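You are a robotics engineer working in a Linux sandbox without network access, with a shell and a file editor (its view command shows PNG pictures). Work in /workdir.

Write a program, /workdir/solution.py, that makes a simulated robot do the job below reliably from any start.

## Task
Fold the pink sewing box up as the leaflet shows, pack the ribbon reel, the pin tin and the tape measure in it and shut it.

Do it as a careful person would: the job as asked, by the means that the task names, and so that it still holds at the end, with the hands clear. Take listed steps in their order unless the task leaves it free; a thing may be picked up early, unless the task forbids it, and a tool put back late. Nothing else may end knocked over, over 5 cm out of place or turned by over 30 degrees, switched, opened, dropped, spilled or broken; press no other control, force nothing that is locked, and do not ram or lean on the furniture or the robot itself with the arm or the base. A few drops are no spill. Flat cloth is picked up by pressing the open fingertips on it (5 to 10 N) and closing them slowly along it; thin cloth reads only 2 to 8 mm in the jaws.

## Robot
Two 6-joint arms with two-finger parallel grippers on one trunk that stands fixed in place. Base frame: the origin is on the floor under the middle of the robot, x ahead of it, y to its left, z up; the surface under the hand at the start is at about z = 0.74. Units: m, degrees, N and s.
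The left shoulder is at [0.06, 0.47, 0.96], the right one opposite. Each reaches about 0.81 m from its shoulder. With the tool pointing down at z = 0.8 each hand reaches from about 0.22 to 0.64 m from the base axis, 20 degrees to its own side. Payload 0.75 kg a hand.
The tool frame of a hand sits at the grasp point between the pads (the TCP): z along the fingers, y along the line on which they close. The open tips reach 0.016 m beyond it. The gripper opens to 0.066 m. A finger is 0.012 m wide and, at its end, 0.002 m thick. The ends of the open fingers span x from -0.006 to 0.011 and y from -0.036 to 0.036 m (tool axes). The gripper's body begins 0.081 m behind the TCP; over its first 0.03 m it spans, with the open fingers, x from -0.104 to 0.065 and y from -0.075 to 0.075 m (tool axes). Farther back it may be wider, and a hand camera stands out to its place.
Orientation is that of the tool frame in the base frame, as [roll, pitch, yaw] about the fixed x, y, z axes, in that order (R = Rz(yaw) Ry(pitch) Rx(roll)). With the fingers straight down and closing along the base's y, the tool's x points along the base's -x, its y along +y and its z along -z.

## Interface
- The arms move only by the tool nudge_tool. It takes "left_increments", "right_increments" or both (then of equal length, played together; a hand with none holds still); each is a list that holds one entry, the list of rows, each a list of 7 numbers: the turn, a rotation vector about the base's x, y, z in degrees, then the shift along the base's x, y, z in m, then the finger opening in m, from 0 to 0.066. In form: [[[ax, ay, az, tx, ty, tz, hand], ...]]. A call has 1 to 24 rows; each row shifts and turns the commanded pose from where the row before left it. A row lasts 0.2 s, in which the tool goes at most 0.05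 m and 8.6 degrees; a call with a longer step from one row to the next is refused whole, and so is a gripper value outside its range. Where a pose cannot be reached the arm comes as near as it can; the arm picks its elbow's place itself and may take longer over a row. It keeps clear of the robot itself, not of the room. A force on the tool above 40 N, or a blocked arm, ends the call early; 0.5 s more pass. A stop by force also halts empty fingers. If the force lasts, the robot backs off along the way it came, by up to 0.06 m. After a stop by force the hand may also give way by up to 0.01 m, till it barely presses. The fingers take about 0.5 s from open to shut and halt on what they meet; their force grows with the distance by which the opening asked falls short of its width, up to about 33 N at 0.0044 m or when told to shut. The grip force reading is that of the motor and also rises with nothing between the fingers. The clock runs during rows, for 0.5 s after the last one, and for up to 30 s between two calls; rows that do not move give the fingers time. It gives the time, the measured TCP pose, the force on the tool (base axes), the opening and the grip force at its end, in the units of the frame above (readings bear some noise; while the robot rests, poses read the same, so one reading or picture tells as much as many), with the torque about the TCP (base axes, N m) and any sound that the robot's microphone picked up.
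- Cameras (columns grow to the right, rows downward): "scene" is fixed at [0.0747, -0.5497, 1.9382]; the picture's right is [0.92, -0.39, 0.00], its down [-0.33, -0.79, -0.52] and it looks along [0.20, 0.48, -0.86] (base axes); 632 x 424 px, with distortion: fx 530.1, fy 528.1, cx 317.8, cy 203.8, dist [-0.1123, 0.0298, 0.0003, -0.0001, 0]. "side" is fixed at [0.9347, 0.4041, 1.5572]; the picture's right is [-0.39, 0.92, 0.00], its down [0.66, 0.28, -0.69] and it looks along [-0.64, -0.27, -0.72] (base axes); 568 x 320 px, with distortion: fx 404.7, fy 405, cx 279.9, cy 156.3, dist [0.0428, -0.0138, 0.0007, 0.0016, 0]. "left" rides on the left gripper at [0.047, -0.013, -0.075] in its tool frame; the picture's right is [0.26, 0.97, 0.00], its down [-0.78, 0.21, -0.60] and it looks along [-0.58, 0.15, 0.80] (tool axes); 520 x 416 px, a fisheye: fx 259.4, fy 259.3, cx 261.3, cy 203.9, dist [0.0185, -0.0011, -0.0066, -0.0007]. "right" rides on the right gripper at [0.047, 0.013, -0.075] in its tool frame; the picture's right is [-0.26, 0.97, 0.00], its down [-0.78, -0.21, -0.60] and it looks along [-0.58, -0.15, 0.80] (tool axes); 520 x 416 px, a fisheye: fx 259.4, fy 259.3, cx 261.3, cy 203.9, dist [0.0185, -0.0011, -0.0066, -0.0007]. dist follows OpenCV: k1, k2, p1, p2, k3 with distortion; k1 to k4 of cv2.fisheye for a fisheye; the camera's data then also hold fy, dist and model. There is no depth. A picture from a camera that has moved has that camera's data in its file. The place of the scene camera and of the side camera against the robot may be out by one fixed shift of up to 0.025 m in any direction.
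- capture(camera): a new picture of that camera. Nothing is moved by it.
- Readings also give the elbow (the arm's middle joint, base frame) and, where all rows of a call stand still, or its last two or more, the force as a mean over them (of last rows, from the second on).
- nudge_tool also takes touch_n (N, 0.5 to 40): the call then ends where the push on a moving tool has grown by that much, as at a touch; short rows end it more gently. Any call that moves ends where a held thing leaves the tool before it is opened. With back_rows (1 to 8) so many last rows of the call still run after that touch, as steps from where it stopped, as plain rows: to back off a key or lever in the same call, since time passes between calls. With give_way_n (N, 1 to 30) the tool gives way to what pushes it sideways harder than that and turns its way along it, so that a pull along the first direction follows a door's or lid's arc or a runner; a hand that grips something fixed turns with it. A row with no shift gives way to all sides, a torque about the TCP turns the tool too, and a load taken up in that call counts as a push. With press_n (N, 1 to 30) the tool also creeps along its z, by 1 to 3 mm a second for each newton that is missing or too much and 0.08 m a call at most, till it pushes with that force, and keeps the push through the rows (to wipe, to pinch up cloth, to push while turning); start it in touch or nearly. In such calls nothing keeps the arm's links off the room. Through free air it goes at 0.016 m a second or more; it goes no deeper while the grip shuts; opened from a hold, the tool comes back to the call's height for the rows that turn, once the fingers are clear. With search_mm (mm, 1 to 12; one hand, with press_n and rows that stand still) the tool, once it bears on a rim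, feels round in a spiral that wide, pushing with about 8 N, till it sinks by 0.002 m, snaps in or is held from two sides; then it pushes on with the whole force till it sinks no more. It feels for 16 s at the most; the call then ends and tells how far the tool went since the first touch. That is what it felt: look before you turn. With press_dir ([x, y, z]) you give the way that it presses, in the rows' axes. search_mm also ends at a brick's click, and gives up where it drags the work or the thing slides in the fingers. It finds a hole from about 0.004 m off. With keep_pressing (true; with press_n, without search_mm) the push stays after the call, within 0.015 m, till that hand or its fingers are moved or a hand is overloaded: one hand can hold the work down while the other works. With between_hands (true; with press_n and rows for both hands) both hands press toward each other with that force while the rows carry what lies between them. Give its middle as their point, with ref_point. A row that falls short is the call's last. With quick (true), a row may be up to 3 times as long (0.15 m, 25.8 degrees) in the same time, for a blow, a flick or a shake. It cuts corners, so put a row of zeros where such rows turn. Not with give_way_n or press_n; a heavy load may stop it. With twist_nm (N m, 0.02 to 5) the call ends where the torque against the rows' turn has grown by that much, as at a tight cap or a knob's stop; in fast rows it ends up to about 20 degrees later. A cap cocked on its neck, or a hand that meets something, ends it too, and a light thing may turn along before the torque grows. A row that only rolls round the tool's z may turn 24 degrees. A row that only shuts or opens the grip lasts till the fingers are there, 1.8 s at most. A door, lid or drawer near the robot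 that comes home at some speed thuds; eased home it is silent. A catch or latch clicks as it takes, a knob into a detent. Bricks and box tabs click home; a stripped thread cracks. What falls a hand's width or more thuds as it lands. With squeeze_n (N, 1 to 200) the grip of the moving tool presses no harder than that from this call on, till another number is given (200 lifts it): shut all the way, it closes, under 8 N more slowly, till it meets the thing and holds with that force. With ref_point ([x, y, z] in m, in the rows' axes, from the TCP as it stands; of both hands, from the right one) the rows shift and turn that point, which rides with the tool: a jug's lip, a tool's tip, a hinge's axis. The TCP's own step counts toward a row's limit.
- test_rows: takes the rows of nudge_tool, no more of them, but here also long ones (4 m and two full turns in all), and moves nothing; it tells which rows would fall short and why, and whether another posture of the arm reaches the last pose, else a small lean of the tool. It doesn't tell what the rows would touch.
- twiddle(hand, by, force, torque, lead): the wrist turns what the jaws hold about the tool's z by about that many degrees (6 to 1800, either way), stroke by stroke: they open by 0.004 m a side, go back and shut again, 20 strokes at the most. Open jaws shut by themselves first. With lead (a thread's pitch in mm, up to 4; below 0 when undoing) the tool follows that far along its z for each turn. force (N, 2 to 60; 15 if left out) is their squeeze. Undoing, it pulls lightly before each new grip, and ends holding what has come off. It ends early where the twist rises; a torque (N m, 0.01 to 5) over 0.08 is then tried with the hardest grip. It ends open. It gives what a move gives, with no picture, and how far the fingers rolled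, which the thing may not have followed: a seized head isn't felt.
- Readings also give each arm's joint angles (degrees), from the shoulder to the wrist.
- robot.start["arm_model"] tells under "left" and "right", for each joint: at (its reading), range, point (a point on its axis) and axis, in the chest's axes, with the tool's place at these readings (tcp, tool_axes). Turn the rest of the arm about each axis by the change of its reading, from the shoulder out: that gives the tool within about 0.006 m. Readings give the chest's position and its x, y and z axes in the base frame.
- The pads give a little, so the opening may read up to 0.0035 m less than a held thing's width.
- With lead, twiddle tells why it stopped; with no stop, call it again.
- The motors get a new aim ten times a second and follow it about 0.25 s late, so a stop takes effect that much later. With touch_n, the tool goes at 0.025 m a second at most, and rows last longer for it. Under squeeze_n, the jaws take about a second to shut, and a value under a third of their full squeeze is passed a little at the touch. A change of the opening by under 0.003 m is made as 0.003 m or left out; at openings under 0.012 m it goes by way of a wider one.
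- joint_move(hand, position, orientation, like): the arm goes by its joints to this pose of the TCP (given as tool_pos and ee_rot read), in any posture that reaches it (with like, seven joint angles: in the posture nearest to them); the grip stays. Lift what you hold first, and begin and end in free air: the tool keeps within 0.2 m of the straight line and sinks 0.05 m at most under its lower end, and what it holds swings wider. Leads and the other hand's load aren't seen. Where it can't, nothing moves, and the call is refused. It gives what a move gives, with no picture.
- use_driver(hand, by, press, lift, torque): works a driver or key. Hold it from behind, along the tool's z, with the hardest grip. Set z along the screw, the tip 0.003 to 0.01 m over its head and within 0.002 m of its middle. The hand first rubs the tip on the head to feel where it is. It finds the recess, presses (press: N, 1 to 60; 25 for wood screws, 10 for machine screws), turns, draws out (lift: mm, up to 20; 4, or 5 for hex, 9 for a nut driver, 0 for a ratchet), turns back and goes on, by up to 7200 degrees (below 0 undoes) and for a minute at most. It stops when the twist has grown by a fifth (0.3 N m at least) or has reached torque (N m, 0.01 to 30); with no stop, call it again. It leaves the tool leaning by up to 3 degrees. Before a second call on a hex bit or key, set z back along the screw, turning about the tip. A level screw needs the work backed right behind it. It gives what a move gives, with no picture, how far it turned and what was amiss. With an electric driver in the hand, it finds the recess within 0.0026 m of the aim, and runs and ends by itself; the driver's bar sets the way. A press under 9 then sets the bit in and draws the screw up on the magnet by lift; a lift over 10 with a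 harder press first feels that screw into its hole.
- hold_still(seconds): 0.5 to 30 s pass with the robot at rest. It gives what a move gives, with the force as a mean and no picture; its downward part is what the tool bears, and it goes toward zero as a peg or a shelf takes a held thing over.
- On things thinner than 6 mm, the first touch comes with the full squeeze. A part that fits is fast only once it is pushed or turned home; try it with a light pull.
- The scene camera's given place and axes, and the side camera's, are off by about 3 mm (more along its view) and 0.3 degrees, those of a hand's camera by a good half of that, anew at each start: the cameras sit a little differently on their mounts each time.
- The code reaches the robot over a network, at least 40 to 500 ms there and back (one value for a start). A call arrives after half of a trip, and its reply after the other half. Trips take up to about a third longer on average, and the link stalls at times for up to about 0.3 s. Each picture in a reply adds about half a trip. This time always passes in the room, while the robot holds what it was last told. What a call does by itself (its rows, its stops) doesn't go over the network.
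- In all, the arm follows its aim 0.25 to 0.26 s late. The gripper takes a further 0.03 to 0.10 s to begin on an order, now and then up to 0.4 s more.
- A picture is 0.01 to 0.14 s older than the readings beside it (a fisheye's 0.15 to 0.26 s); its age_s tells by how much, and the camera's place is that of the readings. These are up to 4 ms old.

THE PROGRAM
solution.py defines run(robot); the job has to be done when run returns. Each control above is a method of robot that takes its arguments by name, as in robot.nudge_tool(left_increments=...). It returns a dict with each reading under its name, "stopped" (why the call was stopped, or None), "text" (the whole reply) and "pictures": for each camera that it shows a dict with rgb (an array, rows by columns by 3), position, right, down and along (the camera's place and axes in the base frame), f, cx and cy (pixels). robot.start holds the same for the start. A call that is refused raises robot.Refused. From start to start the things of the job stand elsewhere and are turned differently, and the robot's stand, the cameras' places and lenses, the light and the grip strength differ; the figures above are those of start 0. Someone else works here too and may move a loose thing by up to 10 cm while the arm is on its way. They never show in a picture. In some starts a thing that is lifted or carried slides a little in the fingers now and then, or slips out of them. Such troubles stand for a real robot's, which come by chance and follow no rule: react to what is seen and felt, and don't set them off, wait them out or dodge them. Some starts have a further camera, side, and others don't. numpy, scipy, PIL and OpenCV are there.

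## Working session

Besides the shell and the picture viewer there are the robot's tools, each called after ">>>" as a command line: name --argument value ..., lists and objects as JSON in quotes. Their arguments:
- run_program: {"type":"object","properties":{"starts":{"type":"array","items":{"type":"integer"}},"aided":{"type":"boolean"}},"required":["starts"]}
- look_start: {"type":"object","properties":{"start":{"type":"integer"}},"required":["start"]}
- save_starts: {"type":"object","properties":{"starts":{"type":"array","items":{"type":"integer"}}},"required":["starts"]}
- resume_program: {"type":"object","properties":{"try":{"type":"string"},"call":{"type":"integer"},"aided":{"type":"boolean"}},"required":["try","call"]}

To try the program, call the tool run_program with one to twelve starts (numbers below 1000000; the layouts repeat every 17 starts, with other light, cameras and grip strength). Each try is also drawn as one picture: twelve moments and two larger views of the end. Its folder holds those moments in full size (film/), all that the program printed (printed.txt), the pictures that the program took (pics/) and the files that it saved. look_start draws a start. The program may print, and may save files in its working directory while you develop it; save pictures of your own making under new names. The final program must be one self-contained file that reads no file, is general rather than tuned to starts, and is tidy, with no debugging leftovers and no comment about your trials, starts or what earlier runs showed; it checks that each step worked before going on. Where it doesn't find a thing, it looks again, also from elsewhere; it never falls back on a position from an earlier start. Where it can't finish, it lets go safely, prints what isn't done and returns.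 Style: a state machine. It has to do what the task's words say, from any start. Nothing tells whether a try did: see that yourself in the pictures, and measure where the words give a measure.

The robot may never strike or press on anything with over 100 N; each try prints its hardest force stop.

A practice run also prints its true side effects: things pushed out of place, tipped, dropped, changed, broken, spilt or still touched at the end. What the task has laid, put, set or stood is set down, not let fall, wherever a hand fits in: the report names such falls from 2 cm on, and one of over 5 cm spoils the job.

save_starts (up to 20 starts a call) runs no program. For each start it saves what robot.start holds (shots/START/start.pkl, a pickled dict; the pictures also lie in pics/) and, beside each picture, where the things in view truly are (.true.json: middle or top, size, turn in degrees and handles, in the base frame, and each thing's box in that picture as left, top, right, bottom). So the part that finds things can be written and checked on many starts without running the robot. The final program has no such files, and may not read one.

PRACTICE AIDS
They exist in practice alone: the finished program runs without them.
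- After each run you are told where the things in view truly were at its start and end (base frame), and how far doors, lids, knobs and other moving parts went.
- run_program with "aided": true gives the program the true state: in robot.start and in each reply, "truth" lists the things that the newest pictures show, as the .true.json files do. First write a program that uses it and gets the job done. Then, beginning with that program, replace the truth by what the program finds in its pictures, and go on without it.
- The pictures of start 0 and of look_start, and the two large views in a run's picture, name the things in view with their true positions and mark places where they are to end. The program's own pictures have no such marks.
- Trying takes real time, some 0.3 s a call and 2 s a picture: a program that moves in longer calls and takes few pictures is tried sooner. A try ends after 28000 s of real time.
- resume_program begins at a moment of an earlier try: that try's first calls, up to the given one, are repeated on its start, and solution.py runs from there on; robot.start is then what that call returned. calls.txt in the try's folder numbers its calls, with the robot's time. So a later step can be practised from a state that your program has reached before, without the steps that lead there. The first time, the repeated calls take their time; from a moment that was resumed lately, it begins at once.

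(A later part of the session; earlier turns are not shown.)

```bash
        self.move('left', *[pose(slant, flip, angle) for angle in np.linspace(begin, 130, 7)],
                  *[pose(slant, flip, angle, rows=3) for angle in (140, 146, furthest)], turn=7)
        self.rig.wait(5)
        self.move('left', *[pose(slant, flip, angle) for angle in np.linspace(furthest, 88, 5)],
                  dict(gap=0.02, rows=3), pose(slant, flip, 88, 40), turn=8)
        self.look({wing: 86, 'flap': self.box.angles['flap'] - 5})

    def flap(self):
        """Pinches the flap and twists it over. It stays short of square, so that its spring holds the lid shut."""
        self.steady()
        angles, furthest = self.box.angles, 122

        def pose(flip, lowest, angle, part, back=0, **more):
            box = self.box.folded({'flap': angle, 'back': angles['back'] + part * (lowest - angles['back']),
                                   'lid': angles['lid'] + 3 * part})
            return box.pinch('flap', 0, 354, -90, flip, back, **more)

        def twist(*grip, **more):
            return [pose(*grip, angles['flap'] + part * (furthest - angles['flap']), part, **more)
                    for part in np.linspace(0, 1, 9)]

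        options = [(0.1 * abs(lowest - 22) + (flip > 0), flip, lowest) for lowest in range(10, 40, 4) for flip in (1, -1)]
        grip = self.room('left', skip=LID).choose(
            options, lambda *grip: [pose(*grip, angles['flap'], 0, 35, gap=0.05)] + twist(*grip, gap=0.01)[::2])
        self.arrive('left', pose(*grip, angles['flap'], 0, 35, gap=0.05))
        self.go('left', twist(*grip)[0], step=0.015)
        self.grip_card('left')
        self.move('left', *twist(*grip), dict(rows=15), turn=7)
        self.move('left', pose(*grip, 98, 0.5), pose(*grip, 72, 0), dict(gap=0.02, rows=3), pose(*grip, 72, 0, 35), turn=8)
        self.look({'flap': 70, 'back': angles['back']})

    def plan_carry(self, name):
        """The grasp of a notion, the place in the box that it goes to, and the hand's pose there."""
        place, width = self.notions[name], NOTIONS[name][3]
        inside = np.abs(self.box.local(np.array([*place[:2], TABLE]))).max() < 90
        on_tray = np.linalg.norm(self.tray[:, :2] - place[:2], axis=1).min() < 0.01
        floor = CARD * MM if inside else TRAY_FLOOR * on_tray
        height = (5 + 0.7 * self.touch['right']) * MM
        others = cKDTree(np.reshape([point[:2] for other in self.packed
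                                     for point in footprint(other, self.notions[other])], (-1, 2)))
        toward = bearing(*(SHOULDER['right'][:2] - place[:2]))
        round_one = len(NOTIONS[name][2]) == 1
        leans = toward + np.arange(-90, 91, 15) if round_one else place[2] + np.array([0, 180])

        def grasp(lean, tilt):
            return dict(p=np.array([*place[:2], TABLE + floor + height]), R=WORLD.leaning(tilt, lean), gap=OPEN)

        def drop(u, v, turn, tilt):
            tool = self.box.leaning(tilt, self.box.toward('right') + turn)
            return dict(p=self.box.at(u, v, CARD) + height * UP, R=tool, gap=width + 0.01)

        def berth(u, v, turn):
            return np.array([*self.box.at(u, v, 0)[:2], self.box.place[2] + self.box.toward('right') + turn])

        def fits(*spot):
            """Whether it lies clear there of the other notions and of the way of the wings and the flap."""
            points = footprint(name, berth(*spot))
            u, v, _ = self.box.local(points).T
            return np.abs(u).max() < 74 and -58 < v.min() and v.max() < 78 and others.query(points[:, :2])[0].min() > 0.01

        room, (u0, v0) = self.room('right', skip=[name]), BERTHS[name]
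        spots = [(0.2 * np.hypot(du, dv) + 0.03 * abs(turn), u0 + du, v0 + dv, turn) for du in (0, -10, 10)
                 for dv in (0, -10, 10) for turn in (0, -20, 20, -40, 40) if fits(u0 + du, v0 + dv, turn)]
        options = [(cost + 0.1 * tilt, *spot, tilt) for cost, *spot in spots for tilt in range(0, 46, 5)]
        *spot, tilt = room.choose(options, lambda *option: [drop(*option), shifted(drop(*option), 0.065 * UP)])
        lean, = room.choose([(1 - cos(lean - toward), lean) for lean in leans],
                            lambda lean: [grasp(lean, tilt), shifted(grasp(lean, tilt), 0.06 * UP)])
        return grasp(lean, tilt), berth(*spot), drop(*spot, tilt)

    def pack(self, name):
        """Takes a notion and sets it down in the box."""
        width = NOTIONS[name][3]
        if 'right' in self.busy:
            self.let_go('right')
        self.park('left')
        self.seek([name], self.notions[name], 0.14 if self.tries['pack', name] == 1 else 0.4)
        for _ in range(4):
            self.arrive('right', shifted(self.plan_carry(name)[0], 0.06 * UP))
            before, seen = self.notions[name], find_notion(name, self.views(['right']), self.notions[name], 0.12)
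            if seen is None:
                raise Fault(f'the {name} is not where it was')
            self.notions[name] = seen
            if length(seen[:2] - before[:2]) < 0.012:
                break
        grasp, berth, drop = self.plan_carry(name)
        self.go('right', shifted(grasp, 0.025 * UP), step=0.015)
        self.move('right', grasp, step=0.006, still=1)
        if self.arms['right'].error()[2] > 0.007:
            raise Fault(f'the fingers did not get down beside the {name}')
        self.move('right', dict(gap=0), still=2, squeeze_n=22)

        def check_grip():
            if not -0.008 < self.rig.opening('right') - width < 0.008:
                raise Fault(f'the {name} is not in the hand')

        check_grip()
        self.carried = grasp = dict(grasp, gap=0)
        drop = dict(drop, gap=0)
        self.move('right', shifted(grasp, 0.012 * UP, step=0.006), shifted(grasp, 0.035 * UP), step=0.012, laden=True)
        check_grip()
        spin = rotation_vector(drop['R'] @ grasp['R'].T)
        path = [dict(p=grasp['p'] + part * (drop['p'] - grasp['p']), R=rotation(part * spin) @ grasp['R'])
                for part in np.linspace(0, 1, 16)]
        self.move('right', *[shifted(way, np.interp(np.abs(self.box.local(way['p'])).max(), [165, 215], [66, 35]) * MM * UP)
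                             for way in path], laden=True)
        self.carried = drop
        self.go('right', shifted(drop, 0.012 * UP), step=0.015, laden=True)
        self.move('right', shifted(drop, -0.002 * UP, force=-2 * UP), step=0.004, still=2, laden=True)
        check_grip()
        self.move('right', dict(gap=width + 0.01, force=SLACK), still=2, squeeze_n=200)
        self.carried, self.notions[name] = None, berth
        self.lift_off('right')
        seen = find_notion(name, self.views(['right']), berth, 0.03)
        if seen is not None:
            self.notions[name] = seen
        if seen is None or length(seen[:2] - berth[:2]) > 0.02:
            raise Fault(f'the {name} is not in its place')
        self.packed.append(name)

    def athwart(self, out, tilt):
        """Attitude that closes along v, the wrist leaning out toward the lid's side and tilted toward the robot."""
        return about(-self.box.axes[:, 0], out) @ self.box.leaning(tilt, 180)

    def shut(self):
        """The left hand pushes the lid over while the right one bears on the front wall."""
        if 'right' in self.busy:
            self.let_go('right')
        self.look()
        spring, ajar = self.box.angles['lid'], 66
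        begin = self.box.angles['back'] + spring

        def push(u, out, tilt, angle, **more):
            back = min(angle - spring, 90)
            box = self.box.folded({'back': back, 'lid': angle - back})
            if angle < 113 - out:
                point = box.on('lid', u, 329, 0) - 0.025 * box.axes @ [0, sin(out - 23), cos(out - 23)]
            else:
                point = box.on('lid', u, np.interp(angle, [100, 150], [304, 246]), 0)
            return tip_at(point + 0.002 * box.axes[:, 1], self.athwart(out, tilt), 0, 6 * (tilt > 0), gap=0, **more)

        def pushes(*stance):
            return [push(*stance, angle) for angle in (begin - 8, max(begin, 90), max(begin, 120), 90 + ajar)]

        def stop(u, out, tilt):
            point = self.box.at(u, -92.5, 53 + self.touch['right'])
            return tip_at(point, self.athwart(-out, tilt), 0, 6 * (tilt > 0), gap=0)

        options = [(0.2 * abs(out - 42) + 0.05 * abs(tilt - 15) + 0.03 * u, u, out, tilt)
                   for u in (0, 20, 40) for out in (36, 42, 48) for tilt in range(0, 41, 5)]
        stance = self.room('left', skip=LID).choose(options, pushes)
        options = [(0.2 * abs(out - 48) + 0.03 * abs(tilt - 10) - 0.03 * u, u, out, tilt)
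                   for u in (0, -20) for out in (44, 48, 52) for tilt in range(0, 41, 5)]
        way = stop(*self.room('right', pushes(*stance)[2:], FRONT + both('front ear')).choose(
            options, lambda *option: [stop(*option)]))
        behind = self.box.axes[:, 1]
        self.arrive('left', shifted(push(*stance, begin - 3), 0.03 * behind))
        self.arrive('right', shifted(way, 0.012 * UP))
        self.move('right', dict(way, step=0.004), dict(force=-14 * UP, rows=2), still=1)
        self.move('left', *[push(*stance, angle) for angle in np.linspace(begin - 3, 90 + ajar, 24)], step=0.015, still=1)
        if length(self.arms['left'].error()) > 0.01:
            raise Fault('the wings did not go in')
        self.box = self.box.folded({'back': 90, 'lid': ajar})
        self.tuck(stance[2])
        self.box = self.box.folded({'lid': 90, 'flap': 90})
        self.look({'lid': 90})

    def tuck(self, left_tilt):
        """The right hand takes the lid's front corner between its fingers, bends the flap in and presses it home."""
        box, behind, lift = self.box, self.box.axes[:, 1], self.touch['right'] * MM * UP
        ajar = box.angles['lid']

        def on_lid(lid):
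            return box.folded({'lid': lid}).on('lid', 0, 307, -0.5) + lift

        def on_flap(lid, flap):
            return box.folded({'lid': lid, 'flap': flap}).on('flap', 0, 354, 0) + lift

        def wide(tilt, lid, **more):
            tool = self.athwart(-16, tilt)
            return tip_at(on_lid(lid), tool, OPEN / 2 / MM * np.sign(tool[:, 1] @ behind), 6 * (tilt > 0), gap=OPEN, **more)

        def span(tilt, upper, lower, **more):
            tool = self.athwart(-bearing((upper - lower) @ behind, upper[2] - lower[2]), tilt)
            return tip_at((upper + lower) / 2, tool, 0, 6 * (tilt > 0), gap=length(upper - lower), **more)

        def backstop(v, z):
            return tip_at(box.at(0, v, z), self.athwart(22, left_tilt), 0, 6 * (left_tilt > 0))

        tilt, = self.room('right', [self.arms['left'].waypoint()], LID).choose(
            [(0.05 * tilt, tilt) for tilt in range(0, 51, 5)], lambda tilt: [wide(tilt, ajar - 8), wide(tilt, ajar + 4)])
        here, ready = self.arms['right'].waypoint(), wide(tilt, ajar - 5)
        self.move('right', dict(force=SLACK, rows=2), shifted(here, -0.05 * here['R'][:, 2]),
                  shifted(ready, 0.02 * UP - 0.05 * behind), shifted(ready, 0.01 * UP), ready,
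                  wide(tilt, ajar + 4, step=0.008), still=1)
        self.go('left', shifted(self.arms['left'].waypoint(), 0.025 * UP), backstop(130, 80), backstop(125, 32),
                dict(backstop(101, 32), step=0.008))
        bends = [span(tilt, on_lid(ajar + 4), on_flap(ajar + 4, flap), force=newtons * behind)
                 for flap, newtons in ((box.angles['flap'], 0), (88, 2), (108, 4))]
        self.rig.move({'right': bends, 'left': [dict(force=-4 * behind, rows=8)]}, step=0.005, turn=4, still=1)
        self.move('right', *[span(tilt, on_lid(lid), on_flap(lid, 108)) for lid in (74, 78, 82.5)], step=0.006, still=1)
        outside = box.at(0, -108, 56) + lift
        self.rig.move({'right': [span(tilt, on_lid(83), outside, force=SLACK, rows=3),
                                 span(tilt, on_lid(90), outside, force=-6 * UP, step=0.004), dict(force=-12 * UP, rows=2)],
                       'left': [dict(force=SLACK, rows=3)]}, still=15)
        self.move('left', backstop(125, 40))
        self.lift_off('right')

    def recover(self):
        """Sets down what is carried, takes both hands off the work and looks at it afresh."""
        carried, self.carried = self.carried, None
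        if carried and self.rig.opening('right') > 0.01:
            self.move('right', *self.route('right', carried)[:2], dict(carried, step=0.008))
        for hand in HANDS:
            self.let_go(hand)
        if self.box is not None and ('calibrate',) in self.done:
            self.look({name: self.box.angles[name] for name in ('front', 'top', 'back', 'lid')})


# ---------------------------------------------------------------- the state machine

EAR_GOAL = {'back ear': 85, 'front ear': 74}
BERTHS = {'ribbon reel': (42, -20), 'pin tin': (-30, 38), 'tape measure': (-38, -28)}
MOST_TRIES = {'slide': 14, 'recover': 12, 'pack': 6}


def next_step(job):
    """The first step of the leaflet that is still to do, judged by what was last seen; None when all are done."""
    def wanting(state, angle, needed, wished):
        """Whether a crease falls short: of what is needed, or after one try of what is wished."""
        return angle < needed or angle < wished and job.tries[state] < 2

    for state in (('calibrate',), ('survey',)):
        if state not in job.done:
            return state
    angles = job.box.angles
    if ('wrap',) not in job.done:
        for k in (NEAR, FAR):
            if ('crease', k) not in job.done:
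                return 'crease', k
        for k in (FAR, NEAR):
            if angles['front ear', k] < 50 and angles['back ear', k] < 50 and wanting(('side', k), angles['side', k], 70, 80):
                return 'side', k
        for kind, goal in EAR_GOAL.items():
            if angles['front'] < 15 and wanting(('ears', kind), min(angles[ear] for ear in both(kind)), 65, goal):
                return 'ears', kind
        for k in (FAR, NEAR):
            if angles['front'] < 15 and angles['side', k] < 82 and not job.tries['square', k]:
                return 'square', k
        if angles['top'] + angles['inner'] < 35:
            return ('knee',) if angles['front'] > 28 else ('front',)
        return ('wrap',)
    if angles['back'] + angles['lid'] < 28:
        if wanting(('ears', 'back ear'), min(angles[ear] for ear in both('back ear')), 78, EAR_GOAL['back ear']):
            return 'ears', 'back ear'
        return ('back',)
    if angles['back'] + angles['lid'] < 80:
        for k in (FAR, NEAR):
            if angles['flap'] < 30 and wanting(('wing', k), angles['wing', k], 70, 80):
                return 'wing', k
        if angles['flap'] < 45:
            return ('flap',)
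    for name in NOTIONS:
        if name not in job.packed:
            return 'pack', name
    return ('shut',) if angles['back'] + angles['lid'] < 175 else None


def run(robot):
    job = Job(robot)
    state = next_step(job)
    while state is not None:
        step, *details = state
        job.tries[state] += 1
        if job.tries[state] > MOST_TRIES.get(step, 4):
            print('Not finished. The first step that is not done:', *next_step(job))
            return
        try:
            getattr(job, step)(*details)
        except Fault as fault:
            print(f'{step}: {fault}')
            state = ('recover',)
            continue
        job.done.add(state)
        state = next_step(job)
        job.goal = state and job.place_for(*state) if ('survey',) in job.done else None
        if job.goal is not None:
            miss = job.goal - job.box.place
            if length(miss[:2]) > 0.014 or abs(miss[2]) > 4:
                state = ('slide',)
    print('The box is folded, packed and shut.')
E
python3 - <<'E'
s=open('a_base.py').read()
s=s.replace("        self.heard = ''\n\n    def opening","        self.clicks = 0\n\n    def opening").replace("self.heard += reply['text']","self.clicks += reply['text'].count('click')").replace("        self.heard = ''\n","")
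s=s.replace("def move(self, ways, step=0.025, turn=6, still=0, **options):","def move(self, ways, step=0.025, turn=6, still=0, laden=False, **options):")
s=s.replace("if 'left the tool' not in self.reply['text'] or not row:","if laden or 'left the tool' not in self.reply['text'] or not row:")
s=s.replace("""if errors[hand] > 0.0012}, still=1)""","""if errors[hand] > 0.0012}, still=1, **options)""")
open('a_base.py','w').write(s)
s=open('b_sight.py').read()
s=s.replace("""        values = least_squares(misfit, np.concatenate([*self.errors.values(), blank.place]),
                               x_scale=[0.01] * 26 + [1], loss='soft_l1', f_scale=3).x
""","""        values = least_squares(misfit, np.concatenate([*self.errors.values(), blank.place]),
                               x_scale=[0.01] * 26 + [1], loss='soft_l1', f_scale=3).x
        self.discord = np.abs(misfit(values)).max()
""")
s=s.replace("self.mounts, self.sightings = {}, []","self.mounts, self.sightings, self.discord = {}, [], 0")
s=s.replace("""            known = sum(sighting[0] == name for sighting in self.sightings) >= 4
            view = View(picture, self.hand_pose(name, q, self.errors[name]), (0.002, 0.006) if known else (0.01, 0.04))
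""","""            view = View(picture, self.hand_pose(name, q, self.errors[name]), (0.002, 0.006))
""")
s=s.replace("""    def settle_fixed(""","""    def agree(self):
        counts = Counter(sighting[0] for sighting in self.sightings)
        return min(counts[hand] for hand in HANDS) >= 3 and self.discord < 12

    def settle_fixed(""")
s=s.replace("solid = np.array([box.local(point) for point in box.cloud()[::12]]) * MM","solid = box.local(box.cloud()[::12]) * MM")
open('b_sight.py','w').write(s)
E
```

```text
(no output)
```

```bash
cd /workdir && ls && ls src dev && wc -l src/* && cat src/a_base.py
```

```text
dev
last.sh
mk.sh
o.sh
pics
runs
sheet.py
shots
solution.py
src
start0
v
zoom.py
dev:
an10.py
an11.py
an12.py
an13.py
an2.py
an3.py
an4.py
an5.py
an6.py
an7.py
an8.py
an9.py
avg.npz
cal.py
ctl.py
devrig.py
e1.py
e10.py
e11.py
e12.py
e13.py
e14.py
e15.py
e16.py
e17.py
e18.py
e19.py
e2.py
e20.py
e3.py
e4.py
e5.py
e6.py
e7.py
e8.py
e9.py
flap.py
kin.py
kinlib.py
lib0.py
mock.py
model.py
poses.pkl
steps.py
steps2.py
util.py
vis0.py
vt.py

src:
a_base.py
b_sight.py
c_bench.py
d_job.py
  467 src/a_base.py
  347 src/b_sight.py
  243 src/c_bench.py
  658 src/d_job.py
 1715 total
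"""Folds the flat pink sewing box, packs the three notions into it and shuts it.

Places on the box are given in its own frame, in mm: the origin lies on the table under the middle of
the base, u points away from the robot, v toward the lid and z up. All else is in the base frame, in m.
The place of a hand is that of its fingertips. Angles are in degrees, joint angles in radians.
"""
import re
from collections import Counter

import cv2
import numpy as np
from scipy.optimize import least_squares
from scipy.spatial import cKDTree
from scipy.spatial.transform import Rotation

TABLE = 0.74
HANDS = ('left', 'right')
OTHER = {'left': 'right', 'right': 'left'}
UP = np.array([0.0, 0.0, 1.0])
SLACK = np.zeros(3)
MM = 0.001


class Fault(Exception):
    """A step cannot go on."""


# ---------------------------------------------------------------- geometry

def sin(angle):
    return np.sin(np.radians(angle))


def cos(angle):
    return np.cos(np.radians(angle))


def bearing(x, y):
    return np.degrees(np.arctan2(y, x))


def heading(angle):
    return np.array([cos(angle), sin(angle), 0.0])


def length(vector):
    return float(np.linalg.norm(vector))


def rotation(vector):
    return cv2.Rodrigues(np.asarray(vector, float))[0]


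def rotation_vector(matrix):
    return Rotation.from_matrix(matrix).as_rotvec()


def about(axis, angle):
    return rotation(np.radians(angle) * np.asarray(axis, float))


# ---------------------------------------------------------------- the arms

MIRROR = {'left': -1.0, 'right': 1.0}
SHOULDER = {hand: np.array([0.06, -0.47 * MIRROR[hand], 0.96]) for hand in HANDS}
LINK, ELBOW_OFFSET, WRIST_TO_TCP, TCP_TO_TIPS = 0.3, 0.0596, 0.1998, 0.016
STIFFNESS = np.array([94.0, 265.0, 227.0, 60.0, 60.0, 40.0])
OPEN = 0.066


def chain(hand, q):
    """The TCP's place and attitude, the joints' axes, and a point on each axis."""
    side, shoulder = MIRROR[hand], SHOULDER[hand]
    turret = rotation([0, 0, side * q[0]])
    upper = turret @ rotation([0, q[1], 0])
    fore = upper @ rotation([0, q[2], 0])
    rolled = fore @ rotation([0, 0, side * q[3]])
    tool = rolled @ rotation([0, q[4], 0]) @ rotation([0, 0, side * q[5]])
    elbow = shoulder + upper @ [ELBOW_OFFSET, 0, LINK]
    wrist = elbow + LINK * fore[:, 2]
    axes = np.array([side * UP, turret[:, 1], turret[:, 1], side * fore[:, 2], rolled[:, 1], side * tool[:, 2]])
    return wrist + WRIST_TO_TCP * tool[:, 2], tool, axes, np.array([shoulder, shoulder, elbow, wrist, wrist, wrist])


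def joints_for(hand, tcp, tool):
    """Joint angles for a pose of the TCP; None where it is out of reach."""
    wrist = tcp - WRIST_TO_TCP * tool[:, 2] - SHOULDER[hand]
    upper, crook = np.hypot(ELBOW_OFFSET, LINK), np.arctan2(ELBOW_OFFSET, LINK)
    stretch = (wrist @ wrist - upper ** 2 - LINK ** 2) / (2 * upper * LINK)
    if stretch > 1:
        return None
    bend = np.arccos(max(stretch, -1))
    swing = np.arctan2(wrist[1], wrist[0])
    lift = np.arctan2(length(wrist[:2]), wrist[2]) - np.arctan2(LINK * np.sin(bend), upper + LINK * np.cos(bend))
    rest = (rotation([0, 0, swing]) @ rotation([0, lift + bend, 0])).T @ tool
    side = MIRROR[hand]
    return np.array([side * swing, lift - crook, bend + crook, side * np.arctan2(rest[1, 2], rest[0, 2]),
                     np.arccos(np.clip(rest[2, 2], -1, 1)), side * np.arctan2(rest[2, 1], -rest[2, 0])])


def read_joints(reply, hand):
    """Joint angles of a reply, refined by its tool pose, which is given in finer steps."""
    coarse = np.radians(np.delete(reply[hand + '_joint angles'], 2))
    tool = Rotation.from_euler('xyz', reply[hand + '_ee_rot'], degrees=True).as_matrix()
    fine = joints_for(hand, np.array(reply[hand + '_tool_pos']), tool)
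    return coarse if fine is None or np.abs(fine - coarse).max() > 0.01 else fine


def lead(hand, q, sense, force=SLACK):
    """How far the command must lie beyond q to make up for friction and sag and to push with force."""
    tcp, tool, axes, points = chain(hand, q)
    shoulder, elbow, wrist = points[1:4]
    masses = (((shoulder + elbow) / 2, 0.8, 1), ((elbow + wrist) / 2, 1.2, 2), (wrist + 0.08 * tool[:, 2], 1.0, 5))
    load = sum(-9.81 * kg * np.cross(axes, at - points)[:, 2] * (np.arange(6) <= last) for at, kg, last in masses)
    play = np.radians([0.12, 0.45 + 0.078 * abs(load[1]), 0.42, 0.16, 0.24, 0.18])
    sag = np.radians([0, -0.148, -0.08, -0.3, -0.25, 0]) * load
    return play * sense + sag + np.cross(axes, tcp - points) @ force / STIFFNESS


class Arm:
    """What one arm was told and where it is.

    A waypoint is a dict that may hold p and R (place and attitude), gap, force (the push to exert),
    step (the most to go in a row), rows (the fewest to take), joints (go straight in joint space)
    and afresh (work against friction from where the arm is, not from where it was sent).
    """

    def __init__(self, hand, reply):
        self.hand = hand
        self.offset = np.zeros(6)
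        self.sense = np.zeros(6)
        self.bias = (np.zeros(3), np.eye(3))
        self.force = SLACK
        self.q = read_joints(reply, hand)
        self.aim = self.q
        self.command = chain(hand, self.q)[:2]
        self.gap = float(np.clip(reply[hand + '_opening'], 0, OPEN))

    def pose(self, q=None):
        tcp, tool = chain(self.hand, (self.q if q is None else q) + self.offset)[:2]
        return tcp + TCP_TO_TIPS * tool[:, 2], tool

    def goal(self):
        return self.pose(self.aim)

    def error(self):
        return self.pose()[0] - self.goal()[0]

    def waypoint(self):
        place, tool = self.goal()
        return dict(p=place, R=tool, gap=self.gap)

    def solve(self, place, tool):
        q = joints_for(self.hand, place - TCP_TO_TIPS * tool[:, 2], tool)
        if q is None:
            raise Fault(f'a pose is out of reach of the {self.hand} arm')
        return q - self.offset

    def learn_bias(self):
        """In free air, whatever lies between the command and the arm's place is a bias of the command."""
        tcp, tool = chain(self.hand, self.q + lead(self.hand, self.q, self.sense))[:2]
        self.bias = (self.command[0] - tcp, tool.T @ self.command[1])

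    def plan(self, ways, step, turn):
        """Rows for nudge_tool, each with the state of the arm after it and the number of its waypoint."""
        (place, tool), force, gap = self.goal(), self.force, self.gap
        aim, sense, command = self.aim, self.sense, self.command
        resting = self.q if not force.any() or ways[0].get('afresh') else self.aim
        plan = []
        for index, way in enumerate(ways):
            place2, tool2 = way.get('p', place), way.get('R', tool)
            force2, gap2 = way.get('force', force), min(way.get('gap', gap), OPEN)
            if place2[2] - abs(tool2[2, 1]) * gap2 / 2 - abs(tool2[2, 0]) * 0.006 < TABLE - 0.008:
                raise Fault('a pose lies below the table top')
            spin, begin, end = rotation_vector(tool2 @ tool.T), aim, self.solve(place2, tool2)
            angle = np.degrees(max(length(spin), 0.6 * np.abs(end - begin).max()))
            need = max(length(place2 - place) / way.get('step', step), angle / turn)
            count = max(way.get('rows', 1), int(np.ceil(need - 1e-6)))
            for part in np.arange(1, count + 1) / count:
                if way.get('joints'):
                    aim = begin + part * (end - begin)
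                else:
                    aim = self.solve(place + part * (place2 - place), rotation(part * spin) @ tool)
                moving = np.abs(aim - resting) > np.radians(0.04)
                sense, resting = np.where(moving, np.sign(aim - resting), sense), np.where(moving, aim, resting)
                tcp, axes = chain(self.hand, aim + lead(self.hand, aim, sense, force + part * (force2 - force)))[:2]
                before, command = command, (tcp + self.bias[0], axes @ self.bias[1])
                change = np.r_[np.degrees(rotation_vector(command[1] @ before[1].T)), command[0] - before[0]]
                pieces = int(max(length(change[:3]) / 8.5, length(change[3:]) / 0.049)) + 1
                row = (change / pieces).tolist() + [float(np.clip(gap + part * (gap2 - gap), 0, OPEN))]
                plan += [(row, (aim, sense, force + part * (force2 - force), command), index)] * pieces
            place, tool, force, gap = place2, tool2, force2, gap2
        return plan


class Rig:
    """Moves both arms through waypoints."""

    def __init__(self, robot):
        self.robot, self.reply = robot, robot.start
        self.arms = {hand: Arm(hand, robot.start) for hand in HANDS}
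        self.clicks = 0

    def opening(self, hand):
        return self.reply[hand + '_opening']

    def wait(self, seconds):
        self.note(self.robot.hold_still(seconds=seconds))

    def note(self, reply):
        self.reply = reply
        self.clicks += reply['text'].count('click')
        for hand, arm in self.arms.items():
            arm.q = read_joints(reply, hand)

    def move(self, ways, step=0.025, turn=6, still=0, laden=False, **options):
        """Plays the waypoints of one or both hands, then so many rows that stand still."""
        plans = {hand: self.arms[hand].plan(ways[hand], step, turn) for hand in ways}
        count = max(len(plan) for plan in plans.values()) + still
        for plan in plans.values():
            plan += [([0.0] * 6 + plan[-1][0][6:], *plan[-1][1:])] * (count - len(plan))
        for first in range(0, count, 24):
            parts = {hand: plan[first:first + 24] for hand, plan in plans.items()}
            rows = {hand + '_increments': [[entry[0] for entry in part]] for hand, part in parts.items()}
            try:
                self.note(self.robot.nudge_tool(**rows, **options))
            except self.robot.Refused as refusal:
                raise Fault(f'a move was refused: {refusal}') from refusal
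            for hand, part in parts.items():
                arm = self.arms[hand]
                arm.gap, (arm.aim, arm.sense, arm.force, arm.command) = part[-1][0][6], part[-1][1]
            stopped = self.reply['stopped']
            if not stopped:
                continue
            for hand, arm in self.arms.items():
                arm.command = chain(hand, arm.q)[:2]
                if hand in plans:
                    arm.aim, arm.gap = arm.q, float(np.clip(self.opening(hand), 0, OPEN))
            # Card that springs off the fingers is reported as a lost load; the move then simply goes on.
            row = re.search(r'stopped in row (\d+)', self.reply['text'])
            if laden or 'left the tool' not in self.reply['text'] or not row:
                raise Fault(stopped)
            row = min(first + int(row[1]), count) - 1
            rest = {hand: ways[hand][plans[hand][row][2]:] if hand in ways else [{}] for hand in HANDS}
            self.move(rest, step, turn, still, **options)
            return

    def go(self, ways, **options):
        """A move through free air that ends by taking out what error is left."""
        self.move(ways, still=1, **options)
        for _ in range(2):
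            errors = {hand: length(self.arms[hand].error()) for hand in ways}
            if max(errors.values()) > 0.025:
                raise Fault('an arm did not get where it was sent')
            for hand in ways:
                self.arms[hand].learn_bias()
            if max(errors.values()) <= 0.0012:
                return
            self.move({hand: [{}] for hand in ways if errors[hand] > 0.0012}, still=1, **options)


# ---------------------------------------------------------------- the box

def mirrored(half):
    return half + [(-u, v) for u, v in half[::-1]]


# name: parent, a point on its crease, the way it leaves the crease, its outline on the flat blank
PANELS = {
    'base': (None, (0, 0), (0, 0), mirrored([(91.5, -96.5), (91.5, 96.5)])),
    'front': ('base', (0, -96.5), (0, -1), mirrored([(93, -145.7), (93, -96.5)])),
    'top': ('front', (0, -145.7), (0, -1), mirrored([(89.5, -152.4), (89.5, -145.7)])),
    'inner': ('top', (0, -152.4), (0, -1), mirrored([(86.8, -200.5), (89.3, -152.4)])),
    'back': ('base', (0, 96.5), (0, 1), mirrored([(93, 96.5), (93, 146.2)])),
    'lid': ('back', (0, 146.2), (0, 1), mirrored([(86, 146.2), (86, 329)])),
    'flap': ('lid', (0, 329), (0, 1), mirrored([(81, 329), (70, 370.5)])),
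}
PAIRS = {
    'side': ('base', (91.5, 0), (1, 0), [(91.5, -93.2), (141, -93.2), (141, 93.2), (91.5, 93.2)]),
    'front ear': ('side', (0, -93.2), (0, -1),
                  [(95, -152.6), (129.5, -152.6), (139.4, -133), (139.4, -93.2), (95, -93.2)]),
    'back ear': ('side', (0, 93.2), (0, 1), [(94, 93.2), (139, 93.2), (139, 130), (129, 150), (94, 150)]),
    'wing': ('lid', (86, 0), (1, 0),
             [(86, 150), (90, 151), (104, 160), (113, 170), (121, 183), (126.5, 197), (126.5, 307), (86, 323.5)]),
}
FAR, NEAR = 1, -1
PANELS.update({
    (name, k): ((parent, k) if parent in PAIRS else parent, (k * at[0], at[1]), (k * way[0], way[1]),
                [(k * u, v) for u, v in outline[::k]])
    for k in (FAR, NEAR) for name, (parent, at, way, outline) in PAIRS.items()})
CARD = 3.0


def both(name):
    return [(name, FAR), (name, NEAR)]


FRONT = ['front', 'top', 'inner']
LID = ['back', 'lid', 'flap'] + both('wing')


def lineage(name):
    """The creases that move a panel."""
    return [] if name == 'base' else [name] + lineage(PANELS[name][0])


def filled(outline, spacing=7):
    corners = np.array(outline, np.float32)
    ticks = [np.linspace(a, b, int((b - a) / spacing) + 2) for a, b in zip(corners.min(0), corners.max(0))]
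    return np.array([(u, v, CARD / 2) for u in ticks[0] for v in ticks[1]
                     if cv2.pointPolygonTest(corners, (float(u), float(v)), True) > -1])


SURFACE = {name: filled(panel[3]) for name, panel in PANELS.items()}


class Box:
    """Where the box lies (x, y, yaw) and how far each crease is folded."""

    def __init__(self, place, angles=None):
        self.place = np.array(place, float)
        self.angles = {**dict.fromkeys(PANELS, 0.0), **(angles or {})}
        self.origin, self.axes = np.array([*self.place[:2], TABLE]), about(UP, self.place[2])

    def folded(self, angles):
        return Box(self.place, {**self.angles, **angles})

    def moved(self, place):
        return Box(place, self.angles)

    def at(self, u, v, z):
        return self.origin + self.axes @ [u, v, z] * MM

    def local(self, point):
        return (point - self.origin) @ self.axes / MM

    def frame(self, name):
        """Origin and axes that take the flat blank's coordinates to where this panel is."""
        parent, at, way, _ = PANELS[name]
        if parent is None:
            return self.origin, self.axes
        origin, axes = self.frame(parent)
        fold, pivot = about([way[1], -way[0], 0], self.angles[name]), np.array([*at, CARD / 2]) * MM
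        return origin + axes @ (pivot - fold @ pivot), axes @ fold

    def on(self, name, u, v, z=CARD / 2):
        origin, axes = self.frame(name)
        return origin + axes @ [u, v, z] * MM

    def cloud(self, skip=()):
        frames = {name: self.frame(name) for name in PANELS if name not in skip}
        return np.vstack([origin + SURFACE[name] @ axes.T * MM for name, (origin, axes) in frames.items()])

    def toward(self, hand):
        """Azimuth of that hand's shoulder."""
        return bearing(*self.local(SHOULDER[hand])[:2])

    def leaning(self, tilt, azimuth, roll=0):
        """Attitude of a hand whose wrist leans toward the azimuth; with no roll its camera is on that side."""
        return self.axes @ about(UP, azimuth) @ about([0, 1, 0], tilt) @ about(UP, roll) @ np.diag([1.0, -1, -1])

    def pinch(self, name, u, v, azimuth, flip, back=0, **more):
        """Waypoint with the fingers on both faces of a panel, pointing along the azimuth on the blank."""
        ahead, closing = heading(azimuth), flip * UP
        tool = self.frame(name)[1] @ np.column_stack([np.cross(closing, ahead), closing, ahead])
        return dict(p=self.on(name, u, v) - back * MM * tool[:, 2], R=tool, **more)


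# ---------------------------------------------------------------- room for the hands

def cage(*spans):
    """Points along the edges of a block."""
    grid = np.stack(np.meshgrid(*[np.linspace(a, b, max(2, int((b - a) / 14) + 1)) for a, b in spans]), -1)
    grid = grid.reshape(-1, 3)
    return grid[sum(np.isin(grid[:, axis], span) for axis, span in enumerate(spans)) > 1]


# The gripper in mm: along the tool's x, along its y, and back from the fingertips.
BODY = np.vstack([cage((-35, 30), (-76, 76), (88, 125)), cage((-112, -35), (-24, 24), (112, 160)),
                  cage((30, 65), (-25, 25), (85, 125)), cage((-32, 32), (-32, 32), (125, 250))])
FINGER = np.array([(x * (6 + 21 * min(z / 57, 1)), y * (2 + 24 * min(z / 57, 1)), z)
                   for z in range(0, 90, 12) for x in (-1, 0, 1) for y in (0, 1)])
STAND_EDGE, STAND_TOP = 0.175, 0.833


def hand_cloud(way):
    finger = FINGER + [0, way['gap'] / 2 / MM, 0]
    return way['p'] + np.vstack([BODY, finger, finger * [1, -1, 1]]) * [MM, MM, -MM] @ way['R'].T


def tip_at(point, tool, y=0, x=0, **more):
    """Waypoint that puts the spot (x, y), in mm across the fingertips, on the point."""
    return dict(p=point - tool @ [x, y, 0] * MM, R=tool, **more)


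def shifted(way, shift, **more):
    return dict(way, p=way['p'] + shift, **more)


def raised(way, height, **more):
    return shifted(way, max(0, height - way['p'][2]) * UP, **more)


class Room:
    """Tells by how much (in mm, or as if) a pose of one hand keeps off things and off its arm's limits."""

    def __init__(self, arm, things, other_hand=()):
        self.arm = arm
        self.things = cKDTree(np.reshape(things, (-1, 3)))
        self.other = cKDTree(np.reshape([hand_cloud(way) for way in other_hand], (-1, 3)))

    def margins(self, way):
        hand, place, tool = self.arm.hand, way['p'], way['R']
        q = joints_for(hand, place - TCP_TO_TIPS * tool[:, 2], tool)
        if q is None:
            return {'reach': -99}
        shoulder, elbow, wrist = chain(hand, q)[3][1:4]
        q, cloud = np.degrees(q - self.arm.offset), hand_cloud(way)

        def distance(tree, points):
            return tree.query(points, distance_upper_bound=0.07)[0].min() / MM

        return {'reach': 572 - length(wrist - shoulder) / MM, 'shoulder': 4 * (65 - q[1]), 'elbow': 3 * (167 - q[2]),
                'straight': 2 * (q[4] - 12), 'wrist': 2 * (122 - q[4]), 'roll': 170 - max(abs(q[3]), abs(q[5])),
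                'table': (cloud[:len(BODY), 2].min() - TABLE) / MM - 4,
                'stand': np.maximum(cloud[:, 0] - STAND_EDGE, cloud[:, 2] - STAND_TOP).min() / MM,
                'hand': distance(self.other, cloud) - 14, 'things': distance(self.things, cloud) - 4,
                'forearm': distance(self.things, np.linspace(elbow, wrist, 10)) - 45}

    def choose(self, options, poses, enough=10):
        """Of options (cost, *arguments), the arguments whose poses leave the most room for their cost."""
        best, room, chosen = -np.inf, -np.inf, None
        for cost, *arguments in sorted(options, key=lambda option: option[0]):
            if enough - cost <= best:
                break
            least = enough
            for way in poses(*arguments):
                least = min(least, *self.margins(way).values())
                if least - cost <= best or least < -4:
                    break
            else:
                best, room, chosen = least - cost, least, arguments
        if room < -4:
            raise Fault(f'the {self.arm.hand} hand has no room')
        return chosen

    def route(self, way, lowest):
        """Up, across at the least height that is clear, and down to the waypoint."""
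        arm, here, routes = self.arm, self.arm.waypoint(), []
        gap = max(way['gap'], arm.gap)
        for height in np.arange(lowest, 1.09, 0.04):
            ends = [raised(here, height, force=SLACK), raised(way, height, joints=True)]
            limits = [self.margins(end) for end in ends]
            if min(margins['reach'] for margins in limits) < -25:
                continue
            least = min(15, *[margins[key] + 5 for margins in limits for key in ('roll', 'elbow', 'wrist')])
            for q in np.linspace(*[arm.solve(end['p'], end['R']) for end in ends], 9)[1:-1]:
                margins = self.margins(dict(zip('pR', arm.pose(q)), gap=gap))
                least = min(least, *[margins[key] for key in ('table', 'stand', 'hand', 'things', 'forearm')])
            routes.append((least, ends + [way]))
            if least >= 15:
                break
        if not routes:
            raise Fault(f'the {arm.hand} hand finds no way')
        return max(routes, key=lambda route: route[0])[1]
```

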